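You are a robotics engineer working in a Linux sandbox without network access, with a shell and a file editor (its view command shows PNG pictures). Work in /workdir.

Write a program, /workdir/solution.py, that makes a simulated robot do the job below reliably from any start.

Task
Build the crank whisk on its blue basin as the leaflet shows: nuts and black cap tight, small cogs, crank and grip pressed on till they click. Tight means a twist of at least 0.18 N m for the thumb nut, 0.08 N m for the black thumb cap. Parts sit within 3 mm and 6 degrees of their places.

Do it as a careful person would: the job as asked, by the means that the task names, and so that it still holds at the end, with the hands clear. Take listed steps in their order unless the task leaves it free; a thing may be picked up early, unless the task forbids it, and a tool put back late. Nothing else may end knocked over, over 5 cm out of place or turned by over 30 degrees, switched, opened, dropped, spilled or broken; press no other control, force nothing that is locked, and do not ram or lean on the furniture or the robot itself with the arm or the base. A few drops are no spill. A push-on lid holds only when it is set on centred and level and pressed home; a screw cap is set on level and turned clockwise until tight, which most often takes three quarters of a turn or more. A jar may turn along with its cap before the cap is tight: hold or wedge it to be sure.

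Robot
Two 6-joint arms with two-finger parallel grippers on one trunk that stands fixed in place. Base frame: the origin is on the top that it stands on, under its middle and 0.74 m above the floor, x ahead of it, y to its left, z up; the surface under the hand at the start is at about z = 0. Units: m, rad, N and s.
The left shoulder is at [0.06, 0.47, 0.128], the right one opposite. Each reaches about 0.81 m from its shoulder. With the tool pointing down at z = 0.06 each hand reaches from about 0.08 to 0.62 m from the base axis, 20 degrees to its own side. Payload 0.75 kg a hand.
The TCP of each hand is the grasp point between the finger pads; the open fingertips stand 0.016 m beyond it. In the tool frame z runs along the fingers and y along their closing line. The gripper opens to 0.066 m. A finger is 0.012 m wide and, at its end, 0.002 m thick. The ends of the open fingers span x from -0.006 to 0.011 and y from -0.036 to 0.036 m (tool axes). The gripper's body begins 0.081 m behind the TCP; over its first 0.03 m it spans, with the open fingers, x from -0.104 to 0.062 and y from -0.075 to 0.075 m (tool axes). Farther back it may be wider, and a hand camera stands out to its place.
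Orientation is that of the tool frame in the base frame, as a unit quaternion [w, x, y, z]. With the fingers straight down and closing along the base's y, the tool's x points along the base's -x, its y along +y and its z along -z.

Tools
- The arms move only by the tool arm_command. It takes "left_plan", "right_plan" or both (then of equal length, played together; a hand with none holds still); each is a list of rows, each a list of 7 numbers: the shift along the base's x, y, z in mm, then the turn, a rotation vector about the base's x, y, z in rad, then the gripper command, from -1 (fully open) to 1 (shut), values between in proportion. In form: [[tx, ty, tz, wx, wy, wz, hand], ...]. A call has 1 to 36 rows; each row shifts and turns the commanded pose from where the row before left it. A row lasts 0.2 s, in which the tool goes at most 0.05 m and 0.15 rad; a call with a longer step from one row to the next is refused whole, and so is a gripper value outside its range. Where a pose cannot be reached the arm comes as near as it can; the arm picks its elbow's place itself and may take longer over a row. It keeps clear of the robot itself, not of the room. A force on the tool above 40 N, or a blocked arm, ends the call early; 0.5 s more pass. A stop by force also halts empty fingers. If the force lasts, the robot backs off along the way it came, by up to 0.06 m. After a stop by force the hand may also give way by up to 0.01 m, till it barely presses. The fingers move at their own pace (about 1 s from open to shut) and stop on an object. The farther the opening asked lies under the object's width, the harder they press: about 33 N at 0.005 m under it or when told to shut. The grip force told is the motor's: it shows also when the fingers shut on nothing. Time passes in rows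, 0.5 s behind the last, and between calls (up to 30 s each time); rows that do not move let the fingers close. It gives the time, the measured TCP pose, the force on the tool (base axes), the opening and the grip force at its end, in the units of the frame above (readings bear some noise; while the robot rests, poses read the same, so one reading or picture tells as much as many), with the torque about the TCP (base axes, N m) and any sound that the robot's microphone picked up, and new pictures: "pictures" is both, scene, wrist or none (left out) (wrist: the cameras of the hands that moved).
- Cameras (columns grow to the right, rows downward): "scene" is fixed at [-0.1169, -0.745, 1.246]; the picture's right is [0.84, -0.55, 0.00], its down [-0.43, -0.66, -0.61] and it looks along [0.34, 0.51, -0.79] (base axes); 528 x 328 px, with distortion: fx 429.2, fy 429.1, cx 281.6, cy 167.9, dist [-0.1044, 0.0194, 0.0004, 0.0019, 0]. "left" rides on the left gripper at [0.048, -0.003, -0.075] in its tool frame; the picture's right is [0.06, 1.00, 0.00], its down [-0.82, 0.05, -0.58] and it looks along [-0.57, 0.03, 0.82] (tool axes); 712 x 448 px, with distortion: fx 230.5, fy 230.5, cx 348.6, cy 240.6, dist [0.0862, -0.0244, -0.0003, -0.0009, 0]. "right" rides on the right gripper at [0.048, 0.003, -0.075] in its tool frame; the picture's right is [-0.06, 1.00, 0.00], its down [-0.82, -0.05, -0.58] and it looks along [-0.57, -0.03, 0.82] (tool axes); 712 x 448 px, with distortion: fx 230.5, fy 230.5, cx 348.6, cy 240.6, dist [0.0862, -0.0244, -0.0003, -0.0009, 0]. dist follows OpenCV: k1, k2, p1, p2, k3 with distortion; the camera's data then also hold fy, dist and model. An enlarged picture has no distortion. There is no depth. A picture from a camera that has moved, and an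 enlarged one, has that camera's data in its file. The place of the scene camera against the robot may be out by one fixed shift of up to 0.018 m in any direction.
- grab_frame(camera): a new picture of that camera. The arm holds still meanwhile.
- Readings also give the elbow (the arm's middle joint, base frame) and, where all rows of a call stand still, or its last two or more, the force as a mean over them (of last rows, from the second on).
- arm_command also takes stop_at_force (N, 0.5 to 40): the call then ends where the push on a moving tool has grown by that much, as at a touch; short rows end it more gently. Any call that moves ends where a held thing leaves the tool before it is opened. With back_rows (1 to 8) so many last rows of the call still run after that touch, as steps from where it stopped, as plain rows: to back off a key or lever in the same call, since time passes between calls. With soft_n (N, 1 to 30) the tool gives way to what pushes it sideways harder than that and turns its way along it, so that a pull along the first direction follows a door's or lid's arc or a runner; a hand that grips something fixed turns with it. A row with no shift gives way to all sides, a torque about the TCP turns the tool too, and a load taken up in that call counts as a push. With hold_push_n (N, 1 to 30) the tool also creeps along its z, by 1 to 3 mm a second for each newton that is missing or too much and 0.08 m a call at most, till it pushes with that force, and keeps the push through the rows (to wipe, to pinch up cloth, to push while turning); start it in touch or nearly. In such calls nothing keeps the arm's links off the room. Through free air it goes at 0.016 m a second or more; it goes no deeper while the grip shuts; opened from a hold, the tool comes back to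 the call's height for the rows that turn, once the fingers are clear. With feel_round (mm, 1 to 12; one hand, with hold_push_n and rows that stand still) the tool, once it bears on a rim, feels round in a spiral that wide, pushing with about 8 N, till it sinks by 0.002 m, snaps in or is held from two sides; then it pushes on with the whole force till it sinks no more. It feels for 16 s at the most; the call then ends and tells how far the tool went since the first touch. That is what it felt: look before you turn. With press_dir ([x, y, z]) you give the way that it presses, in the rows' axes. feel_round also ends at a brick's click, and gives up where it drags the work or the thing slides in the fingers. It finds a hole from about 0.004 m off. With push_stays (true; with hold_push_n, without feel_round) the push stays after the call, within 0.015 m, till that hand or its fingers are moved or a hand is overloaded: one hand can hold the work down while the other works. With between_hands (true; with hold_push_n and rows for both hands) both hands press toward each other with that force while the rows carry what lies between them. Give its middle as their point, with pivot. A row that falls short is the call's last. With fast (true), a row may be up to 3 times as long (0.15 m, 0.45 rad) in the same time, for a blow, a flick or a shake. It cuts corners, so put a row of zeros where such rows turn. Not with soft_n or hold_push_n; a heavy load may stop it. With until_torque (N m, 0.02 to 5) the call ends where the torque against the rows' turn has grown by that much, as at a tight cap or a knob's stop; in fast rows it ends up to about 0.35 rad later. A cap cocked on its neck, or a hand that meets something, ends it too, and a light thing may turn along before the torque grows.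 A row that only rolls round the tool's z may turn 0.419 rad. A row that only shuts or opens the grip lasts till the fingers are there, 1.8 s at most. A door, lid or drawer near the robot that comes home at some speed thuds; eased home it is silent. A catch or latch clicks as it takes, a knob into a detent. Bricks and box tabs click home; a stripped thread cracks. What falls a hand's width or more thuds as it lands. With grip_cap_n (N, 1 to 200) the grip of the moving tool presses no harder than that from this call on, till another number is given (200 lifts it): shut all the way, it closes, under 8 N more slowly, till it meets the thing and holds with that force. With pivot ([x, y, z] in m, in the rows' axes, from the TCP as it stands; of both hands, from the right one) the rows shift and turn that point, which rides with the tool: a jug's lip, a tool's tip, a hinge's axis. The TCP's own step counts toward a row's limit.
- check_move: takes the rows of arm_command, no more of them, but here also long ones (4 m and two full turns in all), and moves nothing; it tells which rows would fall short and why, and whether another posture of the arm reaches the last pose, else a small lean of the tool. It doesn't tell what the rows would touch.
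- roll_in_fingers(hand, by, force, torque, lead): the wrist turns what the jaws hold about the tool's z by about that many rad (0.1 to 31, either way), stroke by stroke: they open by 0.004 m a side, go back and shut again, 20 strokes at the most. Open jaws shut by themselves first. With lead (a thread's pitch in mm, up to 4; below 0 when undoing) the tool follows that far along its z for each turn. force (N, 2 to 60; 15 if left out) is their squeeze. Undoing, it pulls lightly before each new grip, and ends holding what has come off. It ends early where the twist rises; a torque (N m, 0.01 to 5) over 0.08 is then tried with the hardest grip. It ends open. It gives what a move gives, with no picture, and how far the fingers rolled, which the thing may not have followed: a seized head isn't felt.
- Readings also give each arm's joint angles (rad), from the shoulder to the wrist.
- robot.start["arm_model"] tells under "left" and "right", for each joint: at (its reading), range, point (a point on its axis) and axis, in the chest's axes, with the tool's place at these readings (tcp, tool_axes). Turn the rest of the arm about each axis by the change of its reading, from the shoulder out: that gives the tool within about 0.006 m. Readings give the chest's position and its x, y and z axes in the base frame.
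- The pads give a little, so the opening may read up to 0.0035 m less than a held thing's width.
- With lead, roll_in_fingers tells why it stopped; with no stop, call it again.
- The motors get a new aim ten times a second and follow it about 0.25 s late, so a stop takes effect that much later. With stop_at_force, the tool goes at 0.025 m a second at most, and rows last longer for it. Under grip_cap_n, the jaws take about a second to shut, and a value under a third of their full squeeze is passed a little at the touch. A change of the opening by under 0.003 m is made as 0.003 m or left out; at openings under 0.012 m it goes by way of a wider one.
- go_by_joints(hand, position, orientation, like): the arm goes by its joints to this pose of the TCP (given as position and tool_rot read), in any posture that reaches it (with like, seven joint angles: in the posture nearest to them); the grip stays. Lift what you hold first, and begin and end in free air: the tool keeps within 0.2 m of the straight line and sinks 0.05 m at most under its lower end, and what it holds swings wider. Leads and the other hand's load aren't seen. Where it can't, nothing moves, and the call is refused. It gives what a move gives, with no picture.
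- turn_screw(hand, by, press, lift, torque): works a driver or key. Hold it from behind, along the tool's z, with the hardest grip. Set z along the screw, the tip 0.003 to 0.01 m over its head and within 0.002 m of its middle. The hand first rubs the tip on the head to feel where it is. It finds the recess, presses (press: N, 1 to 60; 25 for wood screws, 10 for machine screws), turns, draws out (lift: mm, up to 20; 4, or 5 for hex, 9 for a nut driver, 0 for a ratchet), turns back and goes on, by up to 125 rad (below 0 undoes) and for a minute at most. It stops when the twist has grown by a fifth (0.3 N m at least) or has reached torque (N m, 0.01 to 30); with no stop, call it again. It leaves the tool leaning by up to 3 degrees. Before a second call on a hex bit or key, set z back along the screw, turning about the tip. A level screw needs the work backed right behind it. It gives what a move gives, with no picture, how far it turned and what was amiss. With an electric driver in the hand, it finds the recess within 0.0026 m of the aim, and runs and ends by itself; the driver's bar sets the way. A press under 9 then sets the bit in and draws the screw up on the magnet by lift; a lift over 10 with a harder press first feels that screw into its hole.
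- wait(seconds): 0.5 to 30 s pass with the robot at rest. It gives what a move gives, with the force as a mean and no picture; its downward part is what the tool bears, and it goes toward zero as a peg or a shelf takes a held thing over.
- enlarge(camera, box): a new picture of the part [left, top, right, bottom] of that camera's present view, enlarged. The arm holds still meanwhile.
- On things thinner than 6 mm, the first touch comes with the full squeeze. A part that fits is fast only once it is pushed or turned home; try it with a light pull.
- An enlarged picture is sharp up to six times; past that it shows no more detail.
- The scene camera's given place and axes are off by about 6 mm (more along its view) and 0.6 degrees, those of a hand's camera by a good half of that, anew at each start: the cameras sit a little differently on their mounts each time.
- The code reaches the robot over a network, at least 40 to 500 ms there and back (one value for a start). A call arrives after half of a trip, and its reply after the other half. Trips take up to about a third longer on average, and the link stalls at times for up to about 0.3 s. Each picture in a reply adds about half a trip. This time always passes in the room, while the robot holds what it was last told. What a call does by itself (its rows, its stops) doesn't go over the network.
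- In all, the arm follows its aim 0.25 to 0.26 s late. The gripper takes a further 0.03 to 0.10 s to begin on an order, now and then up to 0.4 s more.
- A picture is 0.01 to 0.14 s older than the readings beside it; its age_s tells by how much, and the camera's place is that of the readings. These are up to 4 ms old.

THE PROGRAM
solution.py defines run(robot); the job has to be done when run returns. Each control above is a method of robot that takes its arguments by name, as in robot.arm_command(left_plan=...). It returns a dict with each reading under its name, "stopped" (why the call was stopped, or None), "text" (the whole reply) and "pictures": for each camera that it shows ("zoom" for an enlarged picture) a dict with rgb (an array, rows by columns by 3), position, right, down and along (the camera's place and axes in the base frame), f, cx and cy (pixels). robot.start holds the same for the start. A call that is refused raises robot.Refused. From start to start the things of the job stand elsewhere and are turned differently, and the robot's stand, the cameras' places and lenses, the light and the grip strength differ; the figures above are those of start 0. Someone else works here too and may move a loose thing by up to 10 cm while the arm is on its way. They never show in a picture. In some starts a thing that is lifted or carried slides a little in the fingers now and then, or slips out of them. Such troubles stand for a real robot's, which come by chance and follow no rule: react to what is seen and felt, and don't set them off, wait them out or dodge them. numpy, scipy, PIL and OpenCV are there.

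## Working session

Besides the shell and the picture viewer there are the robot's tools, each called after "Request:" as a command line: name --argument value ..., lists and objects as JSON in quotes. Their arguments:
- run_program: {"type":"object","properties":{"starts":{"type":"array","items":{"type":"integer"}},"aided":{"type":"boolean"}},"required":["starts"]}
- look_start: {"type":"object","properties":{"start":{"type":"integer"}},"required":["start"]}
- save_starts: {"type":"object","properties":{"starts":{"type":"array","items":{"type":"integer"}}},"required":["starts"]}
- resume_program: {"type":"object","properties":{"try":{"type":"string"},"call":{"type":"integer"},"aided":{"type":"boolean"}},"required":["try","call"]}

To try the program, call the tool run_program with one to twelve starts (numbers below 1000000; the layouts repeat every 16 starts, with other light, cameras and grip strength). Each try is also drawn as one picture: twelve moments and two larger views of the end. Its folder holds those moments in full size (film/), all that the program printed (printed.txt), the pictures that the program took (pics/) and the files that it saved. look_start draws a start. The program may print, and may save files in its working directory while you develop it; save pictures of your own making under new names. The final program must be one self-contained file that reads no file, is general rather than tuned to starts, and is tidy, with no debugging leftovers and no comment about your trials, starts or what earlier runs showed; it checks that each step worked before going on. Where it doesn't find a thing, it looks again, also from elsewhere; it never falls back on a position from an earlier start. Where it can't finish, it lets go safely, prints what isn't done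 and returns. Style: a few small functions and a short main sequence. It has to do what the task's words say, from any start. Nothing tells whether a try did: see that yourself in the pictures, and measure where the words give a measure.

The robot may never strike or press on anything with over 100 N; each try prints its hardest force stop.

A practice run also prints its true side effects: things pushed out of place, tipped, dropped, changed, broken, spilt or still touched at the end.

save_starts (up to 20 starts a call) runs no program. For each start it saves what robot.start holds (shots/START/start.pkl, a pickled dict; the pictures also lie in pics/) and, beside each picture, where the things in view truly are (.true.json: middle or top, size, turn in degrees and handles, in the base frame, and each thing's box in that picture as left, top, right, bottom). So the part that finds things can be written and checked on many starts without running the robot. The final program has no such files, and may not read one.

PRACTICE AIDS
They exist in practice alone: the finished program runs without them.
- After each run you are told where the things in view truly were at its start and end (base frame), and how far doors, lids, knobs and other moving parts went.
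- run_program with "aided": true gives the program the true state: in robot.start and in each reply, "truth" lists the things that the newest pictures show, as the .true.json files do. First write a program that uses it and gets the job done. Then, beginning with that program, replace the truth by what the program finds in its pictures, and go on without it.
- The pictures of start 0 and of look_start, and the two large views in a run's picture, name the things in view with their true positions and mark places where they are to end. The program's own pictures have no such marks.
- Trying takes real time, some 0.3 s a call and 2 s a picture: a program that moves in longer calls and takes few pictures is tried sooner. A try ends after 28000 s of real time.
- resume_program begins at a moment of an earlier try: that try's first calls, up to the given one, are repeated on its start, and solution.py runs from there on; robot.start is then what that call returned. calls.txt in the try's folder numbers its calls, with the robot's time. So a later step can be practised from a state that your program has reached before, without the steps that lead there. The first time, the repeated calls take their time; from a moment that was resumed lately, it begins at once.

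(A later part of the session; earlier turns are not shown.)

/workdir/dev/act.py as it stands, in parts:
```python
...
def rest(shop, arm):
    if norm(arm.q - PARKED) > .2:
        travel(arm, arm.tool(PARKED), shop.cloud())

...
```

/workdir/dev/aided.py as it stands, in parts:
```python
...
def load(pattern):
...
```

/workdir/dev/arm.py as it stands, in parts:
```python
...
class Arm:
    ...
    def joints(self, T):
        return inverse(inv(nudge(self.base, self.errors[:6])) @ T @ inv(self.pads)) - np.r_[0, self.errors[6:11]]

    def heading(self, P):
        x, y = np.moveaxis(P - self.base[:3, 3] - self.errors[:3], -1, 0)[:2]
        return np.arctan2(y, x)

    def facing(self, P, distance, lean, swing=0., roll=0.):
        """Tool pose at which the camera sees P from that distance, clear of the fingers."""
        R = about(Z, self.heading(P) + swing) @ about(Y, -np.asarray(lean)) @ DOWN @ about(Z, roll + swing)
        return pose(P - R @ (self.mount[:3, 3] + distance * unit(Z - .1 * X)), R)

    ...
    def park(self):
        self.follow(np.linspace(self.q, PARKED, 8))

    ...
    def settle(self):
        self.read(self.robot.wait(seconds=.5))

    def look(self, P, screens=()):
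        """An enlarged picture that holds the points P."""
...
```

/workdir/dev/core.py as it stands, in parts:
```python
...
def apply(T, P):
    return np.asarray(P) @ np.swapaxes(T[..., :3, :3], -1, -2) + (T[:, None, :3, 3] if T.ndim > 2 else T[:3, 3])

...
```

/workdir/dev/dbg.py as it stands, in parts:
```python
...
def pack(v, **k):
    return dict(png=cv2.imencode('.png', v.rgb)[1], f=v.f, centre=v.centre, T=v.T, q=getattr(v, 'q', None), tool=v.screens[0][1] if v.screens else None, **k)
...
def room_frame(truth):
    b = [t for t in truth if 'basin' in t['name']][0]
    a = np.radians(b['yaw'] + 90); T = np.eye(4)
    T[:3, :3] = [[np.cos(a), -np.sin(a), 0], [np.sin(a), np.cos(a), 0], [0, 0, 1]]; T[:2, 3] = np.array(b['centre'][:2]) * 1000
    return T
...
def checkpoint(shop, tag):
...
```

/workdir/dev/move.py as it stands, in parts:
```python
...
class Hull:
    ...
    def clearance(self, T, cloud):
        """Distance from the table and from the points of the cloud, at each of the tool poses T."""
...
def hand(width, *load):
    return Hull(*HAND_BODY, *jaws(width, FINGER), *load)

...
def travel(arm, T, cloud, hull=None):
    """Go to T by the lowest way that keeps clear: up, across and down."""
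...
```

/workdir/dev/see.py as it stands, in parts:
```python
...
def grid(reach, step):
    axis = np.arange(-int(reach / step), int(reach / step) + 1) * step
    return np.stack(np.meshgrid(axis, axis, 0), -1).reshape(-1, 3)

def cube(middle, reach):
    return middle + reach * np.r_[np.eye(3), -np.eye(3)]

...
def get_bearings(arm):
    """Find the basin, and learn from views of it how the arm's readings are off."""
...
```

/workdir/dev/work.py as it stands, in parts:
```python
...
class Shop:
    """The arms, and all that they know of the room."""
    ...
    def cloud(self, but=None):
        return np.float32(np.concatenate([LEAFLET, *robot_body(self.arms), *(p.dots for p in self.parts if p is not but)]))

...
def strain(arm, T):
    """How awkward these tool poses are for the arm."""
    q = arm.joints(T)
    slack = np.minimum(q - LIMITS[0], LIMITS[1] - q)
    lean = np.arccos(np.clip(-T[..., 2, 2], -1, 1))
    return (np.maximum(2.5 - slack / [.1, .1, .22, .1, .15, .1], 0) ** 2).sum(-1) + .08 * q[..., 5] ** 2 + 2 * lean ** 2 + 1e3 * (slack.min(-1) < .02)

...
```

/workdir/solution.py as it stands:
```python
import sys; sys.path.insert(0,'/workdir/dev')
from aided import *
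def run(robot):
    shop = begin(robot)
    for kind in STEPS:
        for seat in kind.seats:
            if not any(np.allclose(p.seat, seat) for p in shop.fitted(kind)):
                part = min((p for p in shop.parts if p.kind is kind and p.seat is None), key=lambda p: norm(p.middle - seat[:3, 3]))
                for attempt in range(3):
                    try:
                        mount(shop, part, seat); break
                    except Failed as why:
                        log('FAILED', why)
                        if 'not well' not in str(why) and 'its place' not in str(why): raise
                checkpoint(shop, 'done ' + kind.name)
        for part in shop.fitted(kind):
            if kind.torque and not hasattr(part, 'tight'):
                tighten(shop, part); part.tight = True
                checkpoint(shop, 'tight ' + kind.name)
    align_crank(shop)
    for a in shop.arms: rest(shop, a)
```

View /tmp/m.png

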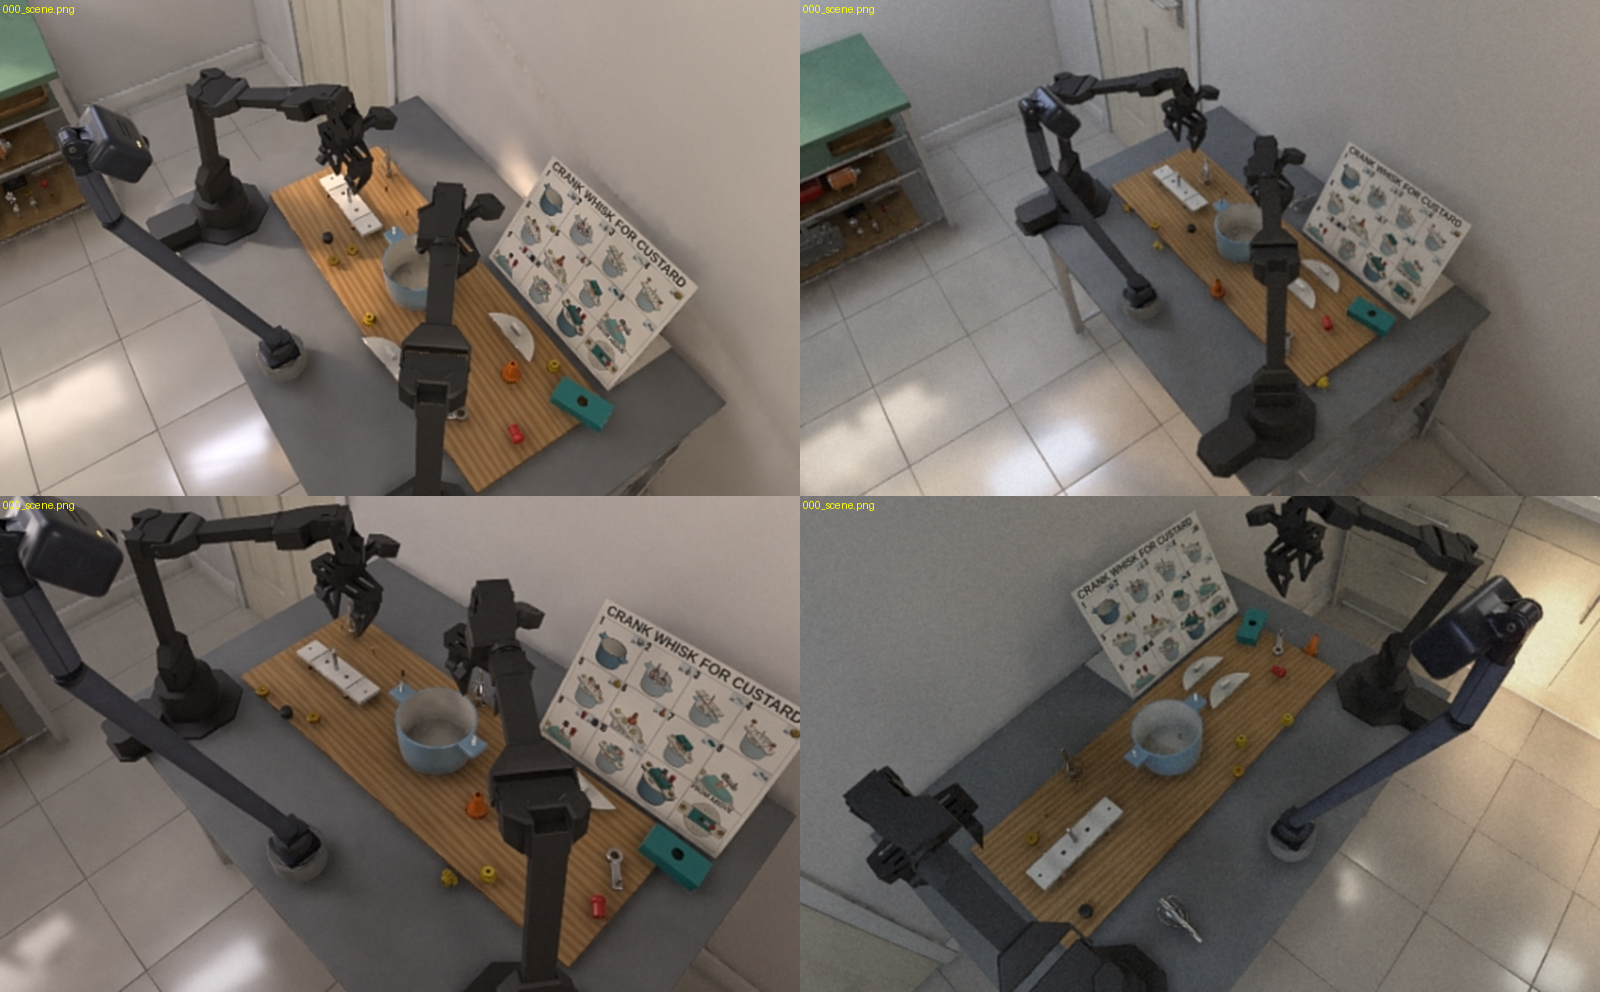

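```bash
cd /workdir && cat > dev/find.py <<'EOF'
from work import *  # DEV

# ---------------------------------------------------------------- searching the table

PATCHES = [np.array([x, y * side, 15]) for side in (1, -1) for x, y in
           ((0, 150), (200, 150), (170, 450), (0, 450), (-150, 450), (-200, 150))]
PATCH = np.array([125, 190, 0])

def vantage(shop, arm, P, distance, chance=0.):
    """A pose from which the camera looks down on P, with the long side of its picture along the board."""
    lean, swing = (g.ravel() for g in np.meshgrid(np.linspace(0, 1.1, 12), np.linspace(-3, 3, 25)))
    T = np.concatenate([arm.facing(P, distance, lean, swing, arm.heading(P) + half) for half in (0, np.pi)])
    cost = strain(arm, T) + chance * np.random.exponential(1, len(T))
    best = np.argsort(cost)[:60]
    return T[best[np.argmin(cost[best] + np.maximum(25 - hand(OPEN).clearance(T[best], shop.cloud()), 0))]]
EOF
cat > /tmp/t1.py <<'EOF'
import sys; sys.path.insert(0,'/workdir/dev')
from aided import *
from find import *
import glob
STATE['quiet']=True
for st in (0,4):
    f=sorted(glob.glob(f'/workdir/runs/028_start{st}/ck/*.pkl'),key=lambda f:float(f.split('/')[-1].split('_')[0]))[0]
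    shop=load(f); shop.parts=shop.parts[:1]
    print([a.base[:3,3] for a in shop.arms], f)
    for P in PATCHES:
        arm=shop.arms[int(P[1]<0)]
        T=vantage(shop,arm,P,400)
        print(P, T[:3,3].round(), T[:3,2], T[:3,0], arm.joints(T), strain(arm,T).round(1))
EOF
OMP_NUM_THREADS=1 python /tmp/t1.py
```

```text
[array([-299.53,  458.64,  128.  ]), array([-305.44, -445.69,  128.  ])] /workdir/runs/028_start0/ck/113.0_0.266.pkl
[  0 150  15] [-34. 200. 333.] [ 0.13 -0.15 -0.98] [-0.99 -0.01 -0.13] [-0.83 -0.05  1.3   0.    1.69 -0.8 ] 0.1
[200 150  15] [150. 263. 314.] [ 0.18 -0.34 -0.92] [-0.98 -0.03 -0.18] [-0.34  0.26  0.99 -0.27  1.58 -0.35] 0.3
[170 450  15] [114. 455. 334.] [ 0.2  -0.01 -0.98] [-0.98 -0.   -0.2 ] [-0.04  0.05  1.16 -0.    1.72 -0.  ] 0.2
[  0 450  15] [-87. 459. 327.] [ 0.29 -0.02 -0.96] [-0.96 -0.   -0.29] [-0.05 -0.67  1.85 -0.01  1.66 -0.02] 0.2
[-150  450   15] [-205.  462.  334.] [ 0.2  -0.03 -0.98] [-0.98 -0.   -0.2 ] [-0.08 -0.94  1.89 -0.02  1.98 -0.05] 4.2
[-200  150   15] [-208.  214.  333.] [ 0.05 -0.19 -0.98] [-1.   -0.   -0.05] [-1.29 -0.38  1.62  0.01  1.7  -1.26] 0.2
[   0 -150   15] [ -15. -245.  324.] [ 0.07  0.29 -0.96] [-1.    0.01 -0.07] [ 0.57 -0.12  1.42  0.19  1.65  0.58] 0.2
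[ 200 -150   15] [ 148. -263.  313.] [ 0.18  0.34 -0.92] [-0.98  0.03 -0.18] [0.34 0.29 0.96 0.25 1.63 0.35] 0.3
[ 170 -450   15] [  82. -457.  326.] [ 0.3   0.01 -0.96] [-0.96  0.   -0.3 ] [ 0.04 -0.11  1.41 -0.01  1.58  0.01] 0.2
[   0 -450   15] [ -88. -460.  326.] [ 0.29  0.02 -0.96] [-0.96  0.   -0.29] [ 0.05 -0.65  1.84 -0.    1.68  0.02] 0.2
[-150 -450   15] [-206. -462.  333.] [ 0.2   0.03 -0.98] [-0.98  0.   -0.2 ] [ 0.04 -0.92  1.89  0.01  2.    0.03] 4.8
[-200 -150   15] [-195. -248.  323.] [ 0.01  0.3  -0.96] [-1.    0.   -0.01] [ 1.05 -0.52  1.77  0.12  1.65  1.05] 0.3
[array([-315.58,  449.01,  127.9 ]), array([-318.64, -447.85,  127.9 ])] /workdir/runs/028_start4/ck/128.5_0.266.pkl
[  0 150  15] [-33. 201. 333.] [ 0.13 -0.15 -0.98] [-0.99 -0.01 -0.13] [-0.85 -0.05  1.29  0.07  1.69 -0.82] 0.1
[200 150  15] [151. 265. 314.] [ 0.18 -0.35 -0.92] [-0.98 -0.03 -0.18] [-0.36  0.27  0.98 -0.19  1.58 -0.38] 0.3
[170 450  15] [115. 456. 334.] [ 0.2  -0.01 -0.98] [-0.98 -0.   -0.2 ] [-0.06  0.06  1.15  0.07  1.72 -0.03] 0.2
[  0 450  15] [-87. 461. 327.] [ 0.29 -0.02 -0.96] [-0.96 -0.   -0.29] [-0.08 -0.67  1.84  0.07  1.66 -0.05] 0.2
[-150  450   15] [-204.  464.  334.] [ 0.2  -0.03 -0.98] [-0.98 -0.   -0.2 ] [-0.08 -0.93  1.88  0.05  1.98 -0.06] 4.3
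[-200  150   15] [-207.  215.  332.] [ 0.05 -0.19 -0.98] [-1.   -0.   -0.05] [-1.31 -0.37  1.61  0.07  1.7  -1.28] 0.2
[   0 -150   15] [ -14. -246.  323.] [ 0.07  0.29 -0.96] [-1.    0.01 -0.07] [ 0.62 -0.12  1.42  0.1   1.64  0.62] 0.2
[ 200 -150   15] [ 149. -265.  313.] [ 0.18  0.34 -0.92] [-0.98  0.03 -0.18] [0.37 0.29 0.96 0.17 1.62 0.39] 0.3
[ 170 -450   15] [  82. -459.  326.] [ 0.3   0.02 -0.96] [-0.96  0.   -0.3 ] [ 0.07 -0.12  1.41 -0.1   1.57  0.05] 0.2
[   0 -450   15] [ -88. -462.  326.] [ 0.29  0.03 -0.96] [-0.96  0.   -0.29] [ 0.09 -0.65  1.84 -0.09  1.68  0.07] 0.2
[-150 -450   15] [-206. -465.  333.] [ 0.2   0.04 -0.98] [-0.98  0.   -0.2 ] [ 0.13 -0.92  1.89 -0.08  2.    0.11] 4.8
[-200 -150   15] [-171. -246.  322.] [-0.07  0.29 -0.96] [-1.   -0.01  0.07] [ 0.96 -0.42  1.71  0.13  1.69  0.98] 0.3
```

```bash
cd /workdir && cat > dev/sol_survey.py <<'EOF'
import sys; sys.path.insert(0,'/workdir/dev')
from aided import *
from find import *
import traceback, time
def run(robot):
    try:
        t0 = time.process_time()
        shop = Shop(Spy(robot))
        for a in shop.arms: a.park()
        for a in shop.arms[::-1]:
            get_bearings(a); a.park()
        log('cpu', time.process_time() - t0)
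        STATE['room'] = room_frame(robot.start['truth']); Ri = inv(STATE['room'])
        checkpoint(shop, 'calibrated')
        data = []
        for k, P in enumerate(PATCHES):
            arm = shop.arms[int(P[1] < 0)]
            if k == 6: rest(shop, shop.arms[0])
            travel(arm, vantage(shop, arm, P, 400), shop.cloud())
            arm.settle()
            v = arm.look(P + grid(1, 1) * PATCH)
            truth = STATE['truth']
            data.append(pack(v, tag='patch', k=k, side=arm.side, width=arm.width, truth=truth))
            for t in truth:
                c = apply(Ri, np.array(t['centre']) * 1000)
                if t['name'] in NAMES and (abs(c - P)[:2] < PATCH[:2] + 10).all():
                    kind = [x for x in STEPS if KNAME[x.name] == t['name']][0]
                    z = arm.look(cube(c + np.random.normal(0, 5, 3), kind.radius + 22))
                    data.append(pack(z, tag='zoom', k=k, side=arm.side, width=arm.width, t=t, truth=STATE['truth']))
        rest(shop, shop.arms[1])
        pickle.dump(dict(data=data, room=STATE['room'], truth=robot.start['truth']), open('survey.pkl', 'wb'))
    except Exception:
        log(traceback.format_exc()); print('EXC')
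EOF
cp dev/sol_survey.py solution.py
```

```text
(no output)
```

Request:
run_program --starts '[16,17,18,19,20,21,22,23]' --aided true

```text
start 16: the program ran to its end; ended at 176 s after 164 calls; force stops 0; side effects: none; picture: runs/029_start16/film.png
truly, at the start (base frame, m): eared whisking basin middle [0.345, 0.0, 0.072], turned -90.0 degrees; whisk bridge middle [0.335, 0.3, 0.061], turned -90.0 degrees; wire beater middle [0.504, 0.146, 0.068], turned 80.0 degrees; wire beater middle [0.473, 0.341, 0.068], turned 51.0 degrees; splash guard middle [0.457, -0.225, 0.027], turned -90.0 degrees; splash guard middle [0.198, -0.125, 0.027], turned -83.0 degrees; drive cog middle [0.384, -0.298, 0.038], turned -108.0 degrees; cog housing middle [0.459, -0.434, 0.026], turned 110.0 degrees; small cog middle [0.204, -0.021, 0.022], turned -89.0 degrees; thumb nut middle [0.267, 0.169, 0.02], turned -70.0 degrees; small cog middle [0.47, -0.334, 0.022], turned 143.0 degrees; thumb nut middle [0.215, 0.165, 0.02], turned -175.0 degrees; crank arm middle [0.223, -0.302, 0.027], turned 152.0 degrees; black thumb cap middle [0.236, 0.236, 0.021], turned -98.0 degrees; crank grip middle [0.309, -0.412, 0.025], turned 77.0 degrees; whisk board middle [0.345, 0.0, 0.016], turned -90.0 degrees
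truly, at the end (base frame, m): eared whisking basin middle [0.345, 0.0, 0.072], turned -90.0 degrees; whisk bridge middle [0.335, 0.3, 0.061], turned -90.0 degrees; wire beater middle [0.504, 0.146, 0.068], turned 80.0 degrees; wire beater middle [0.473, 0.341, 0.068], turned 51.0 degrees; splash guard middle [0.457, -0.225, 0.027], turned -90.0 degrees; splash guard middle [0.198, -0.125, 0.027], turned -83.0 degrees; drive cog middle [0.384, -0.298, 0.038], turned -108.0 degrees; cog housing middle [0.459, -0.434, 0.026], turned 110.0 degrees; small cog middle [0.204, -0.021, 0.022], turned -89.0 degrees; thumb nut middle [0.267, 0.169, 0.02], turned -70.0 degrees; small cog middle [0.47, -0.334, 0.022], turned 143.0 degrees; thumb nut middle [0.215, 0.165, 0.02], turned -175.0 degrees; crank arm middle [0.223, -0.302, 0.027], turned 152.0 degrees; black thumb cap middle [0.236, 0.236, 0.021], turned -98.0 degrees; crank grip middle [0.309, -0.412, 0.025], turned 77.0 degrees

start 17: the program ran to its end; ended at 193 s after 156 calls; force stops 0; side effects: none; picture: runs/029_start17/film.png
truly, at the start (base frame, m): eared whisking basin middle [0.345, 0.0, 0.072], turned -90.0 degrees; whisk bridge middle [0.335, 0.3, 0.061], turned -90.0 degrees; wire beater middle [0.48, 0.186, 0.068], turned 29.0 degrees; wire beater middle [0.422, 0.367, 0.068], turned 119.0 degrees; splash guard middle [0.457, -0.225, 0.027], turned -90.0 degrees; splash guard middle [0.367, -0.225, 0.027], turned -90.0 degrees; drive cog middle [0.221, -0.24, 0.038], turned 47.0 degrees; cog housing middle [0.455, -0.39, 0.026], turned -90.0 degrees; small cog middle [0.168, 0.069, 0.016], turned 101.0 degrees; thumb nut middle [0.409, 0.164, 0.02], turned -129.0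 degrees; small cog middle [0.2, 0.02, 0.022], turned -44.0 degrees; thumb nut middle [0.214, 0.146, 0.02], turned 127.0 degrees; crank arm middle [0.281, -0.349, 0.027], turned -164.0 degrees; black thumb cap middle [0.25, 0.423, 0.021], turned -78.0 degrees; crank grip middle [0.29, -0.425, 0.024], turned -16.0 degrees; whisk board middle [0.345, 0.0, 0.016], turned -90.0 degrees
truly, at the end (base frame, m): eared whisking basin middle [0.345, 0.0, 0.072], turned -90.0 degrees; whisk bridge middle [0.335, 0.3, 0.061], turned -90.0 degrees; wire beater middle [0.48, 0.186, 0.068], turned 29.0 degrees; wire beater middle [0.422, 0.367, 0.068], turned 119.0 degrees; splash guard middle [0.457, -0.225, 0.027], turned -90.0 degrees; splash guard middle [0.367, -0.225, 0.027], turned -90.0 degrees; drive cog middle [0.221, -0.24, 0.038], turned 47.0 degrees; cog housing middle [0.455, -0.39, 0.026], turned -90.0 degrees; small cog middle [0.168, 0.069, 0.016], turned 101.0 degrees; thumb nut middle [0.409, 0.164, 0.02], turned -129.0 degrees; small cog middle [0.2, 0.02, 0.022], turned -44.0 degrees; thumb nut middle [0.214, 0.146, 0.02], turned 127.0 degrees; crank arm middle [0.281, -0.349, 0.027], turned -164.0 degrees; black thumb cap middle [0.25, 0.423, 0.021], turned -78.0 degrees; crank grip middle [0.29, -0.425, 0.024], turned -16.0 degrees; whisk leaflet middle [0.627, -0.316, 0.133], turned -91.0 degrees

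start 18: the program ran to its end; ended at 143 s after 162 calls; force stops 0; side effects: none; picture: runs/029_start18/film.png
truly, at the start (base frame, m): eared whisking basin middle [0.345, 0.05, 0.072], turned -90.0 degrees; whisk bridge middle [0.335, 0.35, 0.061], turned -90.0 degrees; wire beater middle [0.47, 0.219, 0.068], turned 6.0 degrees; wire beater middle [0.492, 0.338, 0.068], turned -115.0 degrees; splash guard middle [0.457, -0.175, 0.027], turned -90.0 degrees; splash guard middle [0.264, -0.215, 0.027], turned -65.0 degrees; drive cog middle [0.263, -0.429, 0.032], turned -6.0 degrees; cog housing middle [0.414, -0.33, 0.026], turned 58.0 degrees; small cog middle [0.326, -0.343, 0.022], turned 148.0 degrees; thumb nut middle [0.166, 0.249, 0.008], turned 165.0 degrees; small cog middle [0.218, 0.011, 0.022], turned -70.0 degrees; thumb nut middle [0.259, 0.438, 0.02], turned 59.0 degrees; crank arm middle [0.162, -0.112, 0.019], turned 88.0 degrees; black thumb cap middle [0.41, 0.389, 0.021], turned -67.0 degrees; crank grip middle [0.232, -0.365, 0.024], turned -82.0 degrees; whisk board middle [0.345, 0.05, 0.016], turned -90.0 degrees
truly, at the end (base frame, m): eared whisking basin middle [0.345, 0.05, 0.072], turned -90.0 degrees; whisk bridge middle [0.335, 0.35, 0.061], turned -90.0 degrees; wire beater middle [0.47, 0.219, 0.068], turned 6.0 degrees; wire beater middle [0.492, 0.338, 0.068], turned -115.0 degrees; splash guard middle [0.457, -0.175, 0.027], turned -90.0 degrees; splash guard middle [0.264, -0.215, 0.027], turned -65.0 degrees; drive cog middle [0.263, -0.429, 0.032], turned -6.0 degrees; cog housing middle [0.414, -0.33, 0.026], turned 58.0 degrees; small cog middle [0.326, -0.343, 0.022], turned 148.0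 degrees; thumb nut middle [0.166, 0.249, 0.008], turned 165.0 degrees; small cog middle [0.218, 0.011, 0.022], turned -70.0 degrees; thumb nut middle [0.259, 0.438, 0.02], turned 59.0 degrees; crank arm middle [0.162, -0.112, 0.019], turned 88.0 degrees; black thumb cap middle [0.41, 0.389, 0.021], turned -67.0 degrees; crank grip middle [0.232, -0.365, 0.024], turned -82.0 degrees

start 19: the program ran to its end; ended at 172 s after 154 calls; force stops 0; side effects: none; picture: runs/029_start19/film.png
truly, at the start (base frame, m): eared whisking basin middle [0.345, 0.0, 0.072], turned -90.0 degrees; whisk bridge middle [0.335, 0.3, 0.061], turned -90.0 degrees; wire beater middle [0.468, 0.19, 0.068], turned -53.0 degrees; wire beater middle [0.06, 0.279, 0.022], turned -111.0 degrees; splash guard middle [0.457, -0.225, 0.027], turned -90.0 degrees; splash guard middle [0.367, -0.225, 0.027], turned -90.0 degrees; drive cog middle [0.273, -0.48, 0.032], turned -87.0 degrees; cog housing middle [0.443, -0.435, 0.026], turned -69.0 degrees; small cog middle [0.184, -0.241, 0.022], turned 116.0 degrees; thumb nut middle [0.183, -0.051, 0.02], turned -139.0 degrees; small cog middle [0.231, -0.121, 0.022], turned 86.0 degrees; thumb nut middle [0.417, 0.356, 0.02], turned 2.0 degrees; crank arm middle [0.349, -0.433, 0.027], turned -61.0 degrees; black thumb cap middle [0.215, 0.386, 0.021], turned -36.0 degrees; crank grip middle [0.289, -0.35, 0.024], turned 84.0 degrees; whisk board middle [0.345, 0.0, 0.016], turned -90.0 degrees
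truly, at the end (base frame, m): eared whisking basin middle [0.345, 0.0, 0.072], turned -90.0 degrees; whisk bridge middle [0.335, 0.3, 0.061], turned -90.0 degrees; wire beater middle [0.468, 0.19, 0.068], turned -53.0 degrees; wire beater middle [0.06, 0.279, 0.022], turned -111.0 degrees; splash guard middle [0.457, -0.225, 0.027], turned -90.0 degrees; splash guard middle [0.367, -0.225, 0.027], turned -90.0 degrees; drive cog middle [0.273, -0.48, 0.032], turned -87.0 degrees; cog housing middle [0.443, -0.435, 0.026], turned -69.0 degrees; small cog middle [0.184, -0.241, 0.022], turned 116.0 degrees; thumb nut middle [0.183, -0.051, 0.02], turned -139.0 degrees; small cog middle [0.231, -0.121, 0.022], turned 86.0 degrees; thumb nut middle [0.417, 0.356, 0.02], turned 2.0 degrees; crank arm middle [0.349, -0.433, 0.027], turned -61.0 degrees; black thumb cap middle [0.215, 0.386, 0.021], turned -36.0 degrees; crank grip middle [0.289, -0.35, 0.024], turned 84.0 degrees

start 20: the program ran to its end; ended at 169 s after 159 calls; force stops 0; side effects: none; picture: runs/029_start20/film.png
truly, at the start (base frame, m): eared whisking basin middle [0.345, 0.0, 0.072], turned -90.0 degrees; whisk bridge middle [0.335, 0.3, 0.061], turned -90.0 degrees; wire beater middle [0.48, 0.208, 0.068], turned -153.0 degrees; wire beater middle [0.487, 0.342, 0.068], turned -55.0 degrees; splash guard middle [0.426, -0.268, 0.027], turned 100.0 degrees; splash guard middle [0.191, -0.214, 0.027], turned -104.0 degrees; drive cog middle [0.338, -0.237, 0.038], turned 146.0 degrees; cog housing middle [0.441, -0.474, 0.023], turned 7.0 degrees; small cog middle [0.192, -0.017, 0.022], turned -162.0 degrees; thumb nut middle [0.31, -0.145, 0.02], turned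 4.0 degrees; small cog middle [0.395, -0.158, 0.022], turned -128.0 degrees; thumb nut middle [0.273, 0.249, 0.02], turned 59.0 degrees; crank arm middle [0.321, -0.319, 0.027], turned 115.0 degrees; black thumb cap middle [0.233, 0.055, 0.021], turned -47.0 degrees; crank grip middle [0.228, -0.334, 0.024], turned 90.0 degrees; whisk board middle [0.345, 0.0, 0.016], turned -90.0 degrees
truly, at the end (base frame, m): eared whisking basin middle [0.345, 0.0, 0.072], turned -90.0 degrees; whisk bridge middle [0.335, 0.3, 0.061], turned -90.0 degrees; wire beater middle [0.48, 0.208, 0.068], turned -153.0 degrees; wire beater middle [0.487, 0.342, 0.068], turned -55.0 degrees; splash guard middle [0.426, -0.268, 0.027], turned 100.0 degrees; splash guard middle [0.191, -0.214, 0.027], turned -104.0 degrees; drive cog middle [0.338, -0.237, 0.038], turned 146.0 degrees; cog housing middle [0.441, -0.474, 0.023], turned 7.0 degrees; thumb nut middle [0.31, -0.145, 0.02], turned 4.0 degrees; small cog middle [0.395, -0.158, 0.022], turned -128.0 degrees; thumb nut middle [0.273, 0.249, 0.02], turned 59.0 degrees; crank arm middle [0.321, -0.319, 0.027], turned 115.0 degrees; black thumb cap middle [0.233, 0.055, 0.021], turned -47.0 degrees; crank grip middle [0.228, -0.334, 0.024], turned 90.0 degrees

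start 21: the program ran to its end; ended at 170 s after 156 calls; force stops 0; side effects: none; picture: runs/029_start21/film.png
truly, at the start (base frame, m): eared whisking basin middle [0.345, 0.0, 0.072], turned -90.0 degrees; whisk bridge middle [0.335, 0.3, 0.061], turned -90.0 degrees; wire beater middle [0.488, 0.065, 0.068], turned -14.0 degrees; wire beater middle [0.469, 0.394, 0.068], turned -90.0 degrees; splash guard middle [0.457, -0.225, 0.027], turned -90.0 degrees; splash guard middle [0.378, -0.252, 0.027], turned 94.0 degrees; drive cog middle [0.274, -0.279, 0.038], turned 118.0 degrees; cog housing middle [0.284, -0.431, 0.026], turned -120.0 degrees; small cog middle [0.203, 0.077, 0.022], turned -60.0 degrees; thumb nut middle [0.184, 0.136, 0.02], turned -35.0 degrees; small cog middle [0.453, -0.474, 0.01], turned -29.0 degrees; thumb nut middle [0.184, 0.327, 0.02], turned 113.0 degrees; crank arm middle [0.192, -0.246, 0.027], turned 118.0 degrees; black thumb cap middle [0.533, 0.277, 0.013], turned 98.0 degrees; crank grip middle [0.198, -0.129, 0.025], turned -52.0 degrees; whisk board middle [0.345, 0.0, 0.016], turned -90.0 degrees
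truly, at the end (base frame, m): eared whisking basin middle [0.345, 0.0, 0.072], turned -90.0 degrees; whisk bridge middle [0.335, 0.3, 0.061], turned -90.0 degrees; wire beater middle [0.488, 0.065, 0.068], turned -14.0 degrees; wire beater middle [0.469, 0.394, 0.068], turned -90.0 degrees; splash guard middle [0.457, -0.225, 0.027], turned -90.0 degrees; splash guard middle [0.378, -0.252, 0.027], turned 94.0 degrees; drive cog middle [0.274, -0.279, 0.038], turned 118.0 degrees; cog housing middle [0.284, -0.431, 0.026], turned -120.0 degrees; small cog middle [0.203, 0.077, 0.022], turned -60.0 degrees; thumb nut middle [0.184, 0.136, 0.02], turned -35.0 degrees; small cog middle [0.453, -0.474, 0.01], turned -29.0 degrees; thumb nut middle [0.184, 0.327, 0.02], turned 113.0 degrees; crank arm middle [0.192, -0.246, 0.027], turned 118.0 degrees; black thumb cap middle [0.533, 0.277, 0.013], turned 98.0 degrees; crank grip middle [0.198, -0.129, 0.025], turned -52.0 degrees

start 22: the program ran to its end; ended at 152 s after 156 calls; force stops 0; side effects: none; picture: runs/029_start22/film.png
truly, at the start (base frame, m): eared whisking basin middle [0.345, 0.0, 0.072], turned -90.0 degrees; whisk bridge middle [0.335, 0.3, 0.061], turned -90.0 degrees; wire beater middle [0.502, 0.123, 0.068], turned 37.0 degrees; wire beater middle [0.417, 0.39, 0.068], turned 62.0 degrees; splash guard middle [0.457, -0.225, 0.027], turned -90.0 degrees; splash guard middle [0.346, -0.253, 0.027], turned -95.0 degrees; drive cog middle [0.403, -0.484, 0.031], turned -39.0 degrees; cog housing middle [0.359, -0.394, 0.026], turned 12.0 degrees; small cog middle [0.232, 0.015, 0.022], turned 140.0 degrees; thumb nut middle [0.192, 0.082, 0.02], turned -151.0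 degrees; small cog middle [0.491, -0.378, 0.022], turned -169.0 degrees; thumb nut middle [0.425, 0.21, 0.02], turned -42.0 degrees; crank arm middle [0.2, -0.218, 0.027], turned 135.0 degrees; black thumb cap middle [0.209, 0.429, 0.021], turned -58.0 degrees; crank grip middle [0.293, -0.279, 0.024], turned -20.0 degrees; whisk board middle [0.345, 0.0, 0.016], turned -90.0 degrees
truly, at the end (base frame, m): eared whisking basin middle [0.345, 0.0, 0.072], turned -90.0 degrees; whisk bridge middle [0.335, 0.3, 0.061], turned -90.0 degrees; wire beater middle [0.502, 0.123, 0.068], turned 37.0 degrees; wire beater middle [0.417, 0.39, 0.068], turned 62.0 degrees; splash guard middle [0.457, -0.225, 0.027], turned -90.0 degrees; splash guard middle [0.346, -0.253, 0.027], turned -95.0 degrees; drive cog middle [0.403, -0.484, 0.031], turned -39.0 degrees; cog housing middle [0.359, -0.394, 0.026], turned 12.0 degrees; small cog middle [0.232, 0.015, 0.022], turned 140.0 degrees; thumb nut middle [0.192, 0.082, 0.02], turned -151.0 degrees; small cog middle [0.491, -0.378, 0.022], turned -169.0 degrees; thumb nut middle [0.425, 0.21, 0.02], turned -42.0 degrees; crank arm middle [0.2, -0.218, 0.027], turned 135.0 degrees; black thumb cap middle [0.209, 0.429, 0.021], turned -58.0 degrees; crank grip middle [0.293, -0.279, 0.024], turned -20.0 degrees

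start 23: the program ran to its end; ended at 145 s after 159 calls; force stops 0; side effects: none; picture: runs/029_start23/film.png
truly, at the start (base frame, m): eared whisking basin middle [0.345, -0.05, 0.072], turned -90.0 degrees; whisk bridge middle [0.335, 0.25, 0.061], turned -90.0 degrees; wire beater middle [0.478, 0.159, 0.068], turned 37.0 degrees; wire beater middle [0.184, 0.149, 0.068], turned -2.0 degrees; splash guard middle [0.426, -0.304, 0.027], turned -4.0 degrees; splash guard middle [0.24, -0.514, 0.026], turned 25.0 degrees; drive cog middle [0.189, -0.209, 0.038], turned -177.0 degrees; cog housing middle [0.455, -0.44, 0.026], turned -90.0 degrees; small cog middle [0.299, -0.197, 0.022], turned 151.0 degrees; thumb nut middle [0.519, 0.25, 0.012], turned 104.0 degrees; small cog middle [0.169, -0.317, 0.016], turned -164.0 degrees; thumb nut middle [0.22, 0.367, 0.02], turned -123.0 degrees; crank arm middle [0.304, -0.321, 0.027], turned -65.0 degrees; black thumb cap middle [0.403, 0.328, 0.021], turned -110.0 degrees; crank grip middle [0.313, -0.419, 0.024], turned -62.0 degrees; whisk board middle [0.345, -0.05, 0.016], turned -90.0 degrees
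truly, at the end (base frame, m): eared whisking basin middle [0.345, -0.05, 0.072], turned -90.0 degrees; whisk bridge middle [0.335, 0.25, 0.061], turned -90.0 degrees; wire beater middle [0.478, 0.159, 0.068], turned 37.0 degrees; wire beater middle [0.184, 0.149, 0.068], turned -2.0 degrees; splash guard middle [0.426, -0.304, 0.027], turned -4.0 degrees; splash guard middle [0.24, -0.514, 0.026], turned 25.0 degrees; drive cog middle [0.189, -0.209, 0.038], turned -177.0 degrees; cog housing middle [0.455, -0.44, 0.026], turned -90.0 degrees; small cog middle [0.299, -0.197, 0.022], turned 151.0 degrees; thumb nut middle [0.519, 0.25, 0.012], turned 104.0 degrees; small cog middle [0.169, -0.317, 0.016], turned -164.0 degrees; thumb nut middle [0.22, 0.367, 0.02], turned -123.0 degrees; crank arm middle [0.304, -0.321, 0.027], turned -65.0 degrees; black thumb cap middle [0.403, 0.328, 0.021], turned -110.0 degrees; crank grip middle [0.313, -0.419, 0.024], turned -62.0 degrees
```

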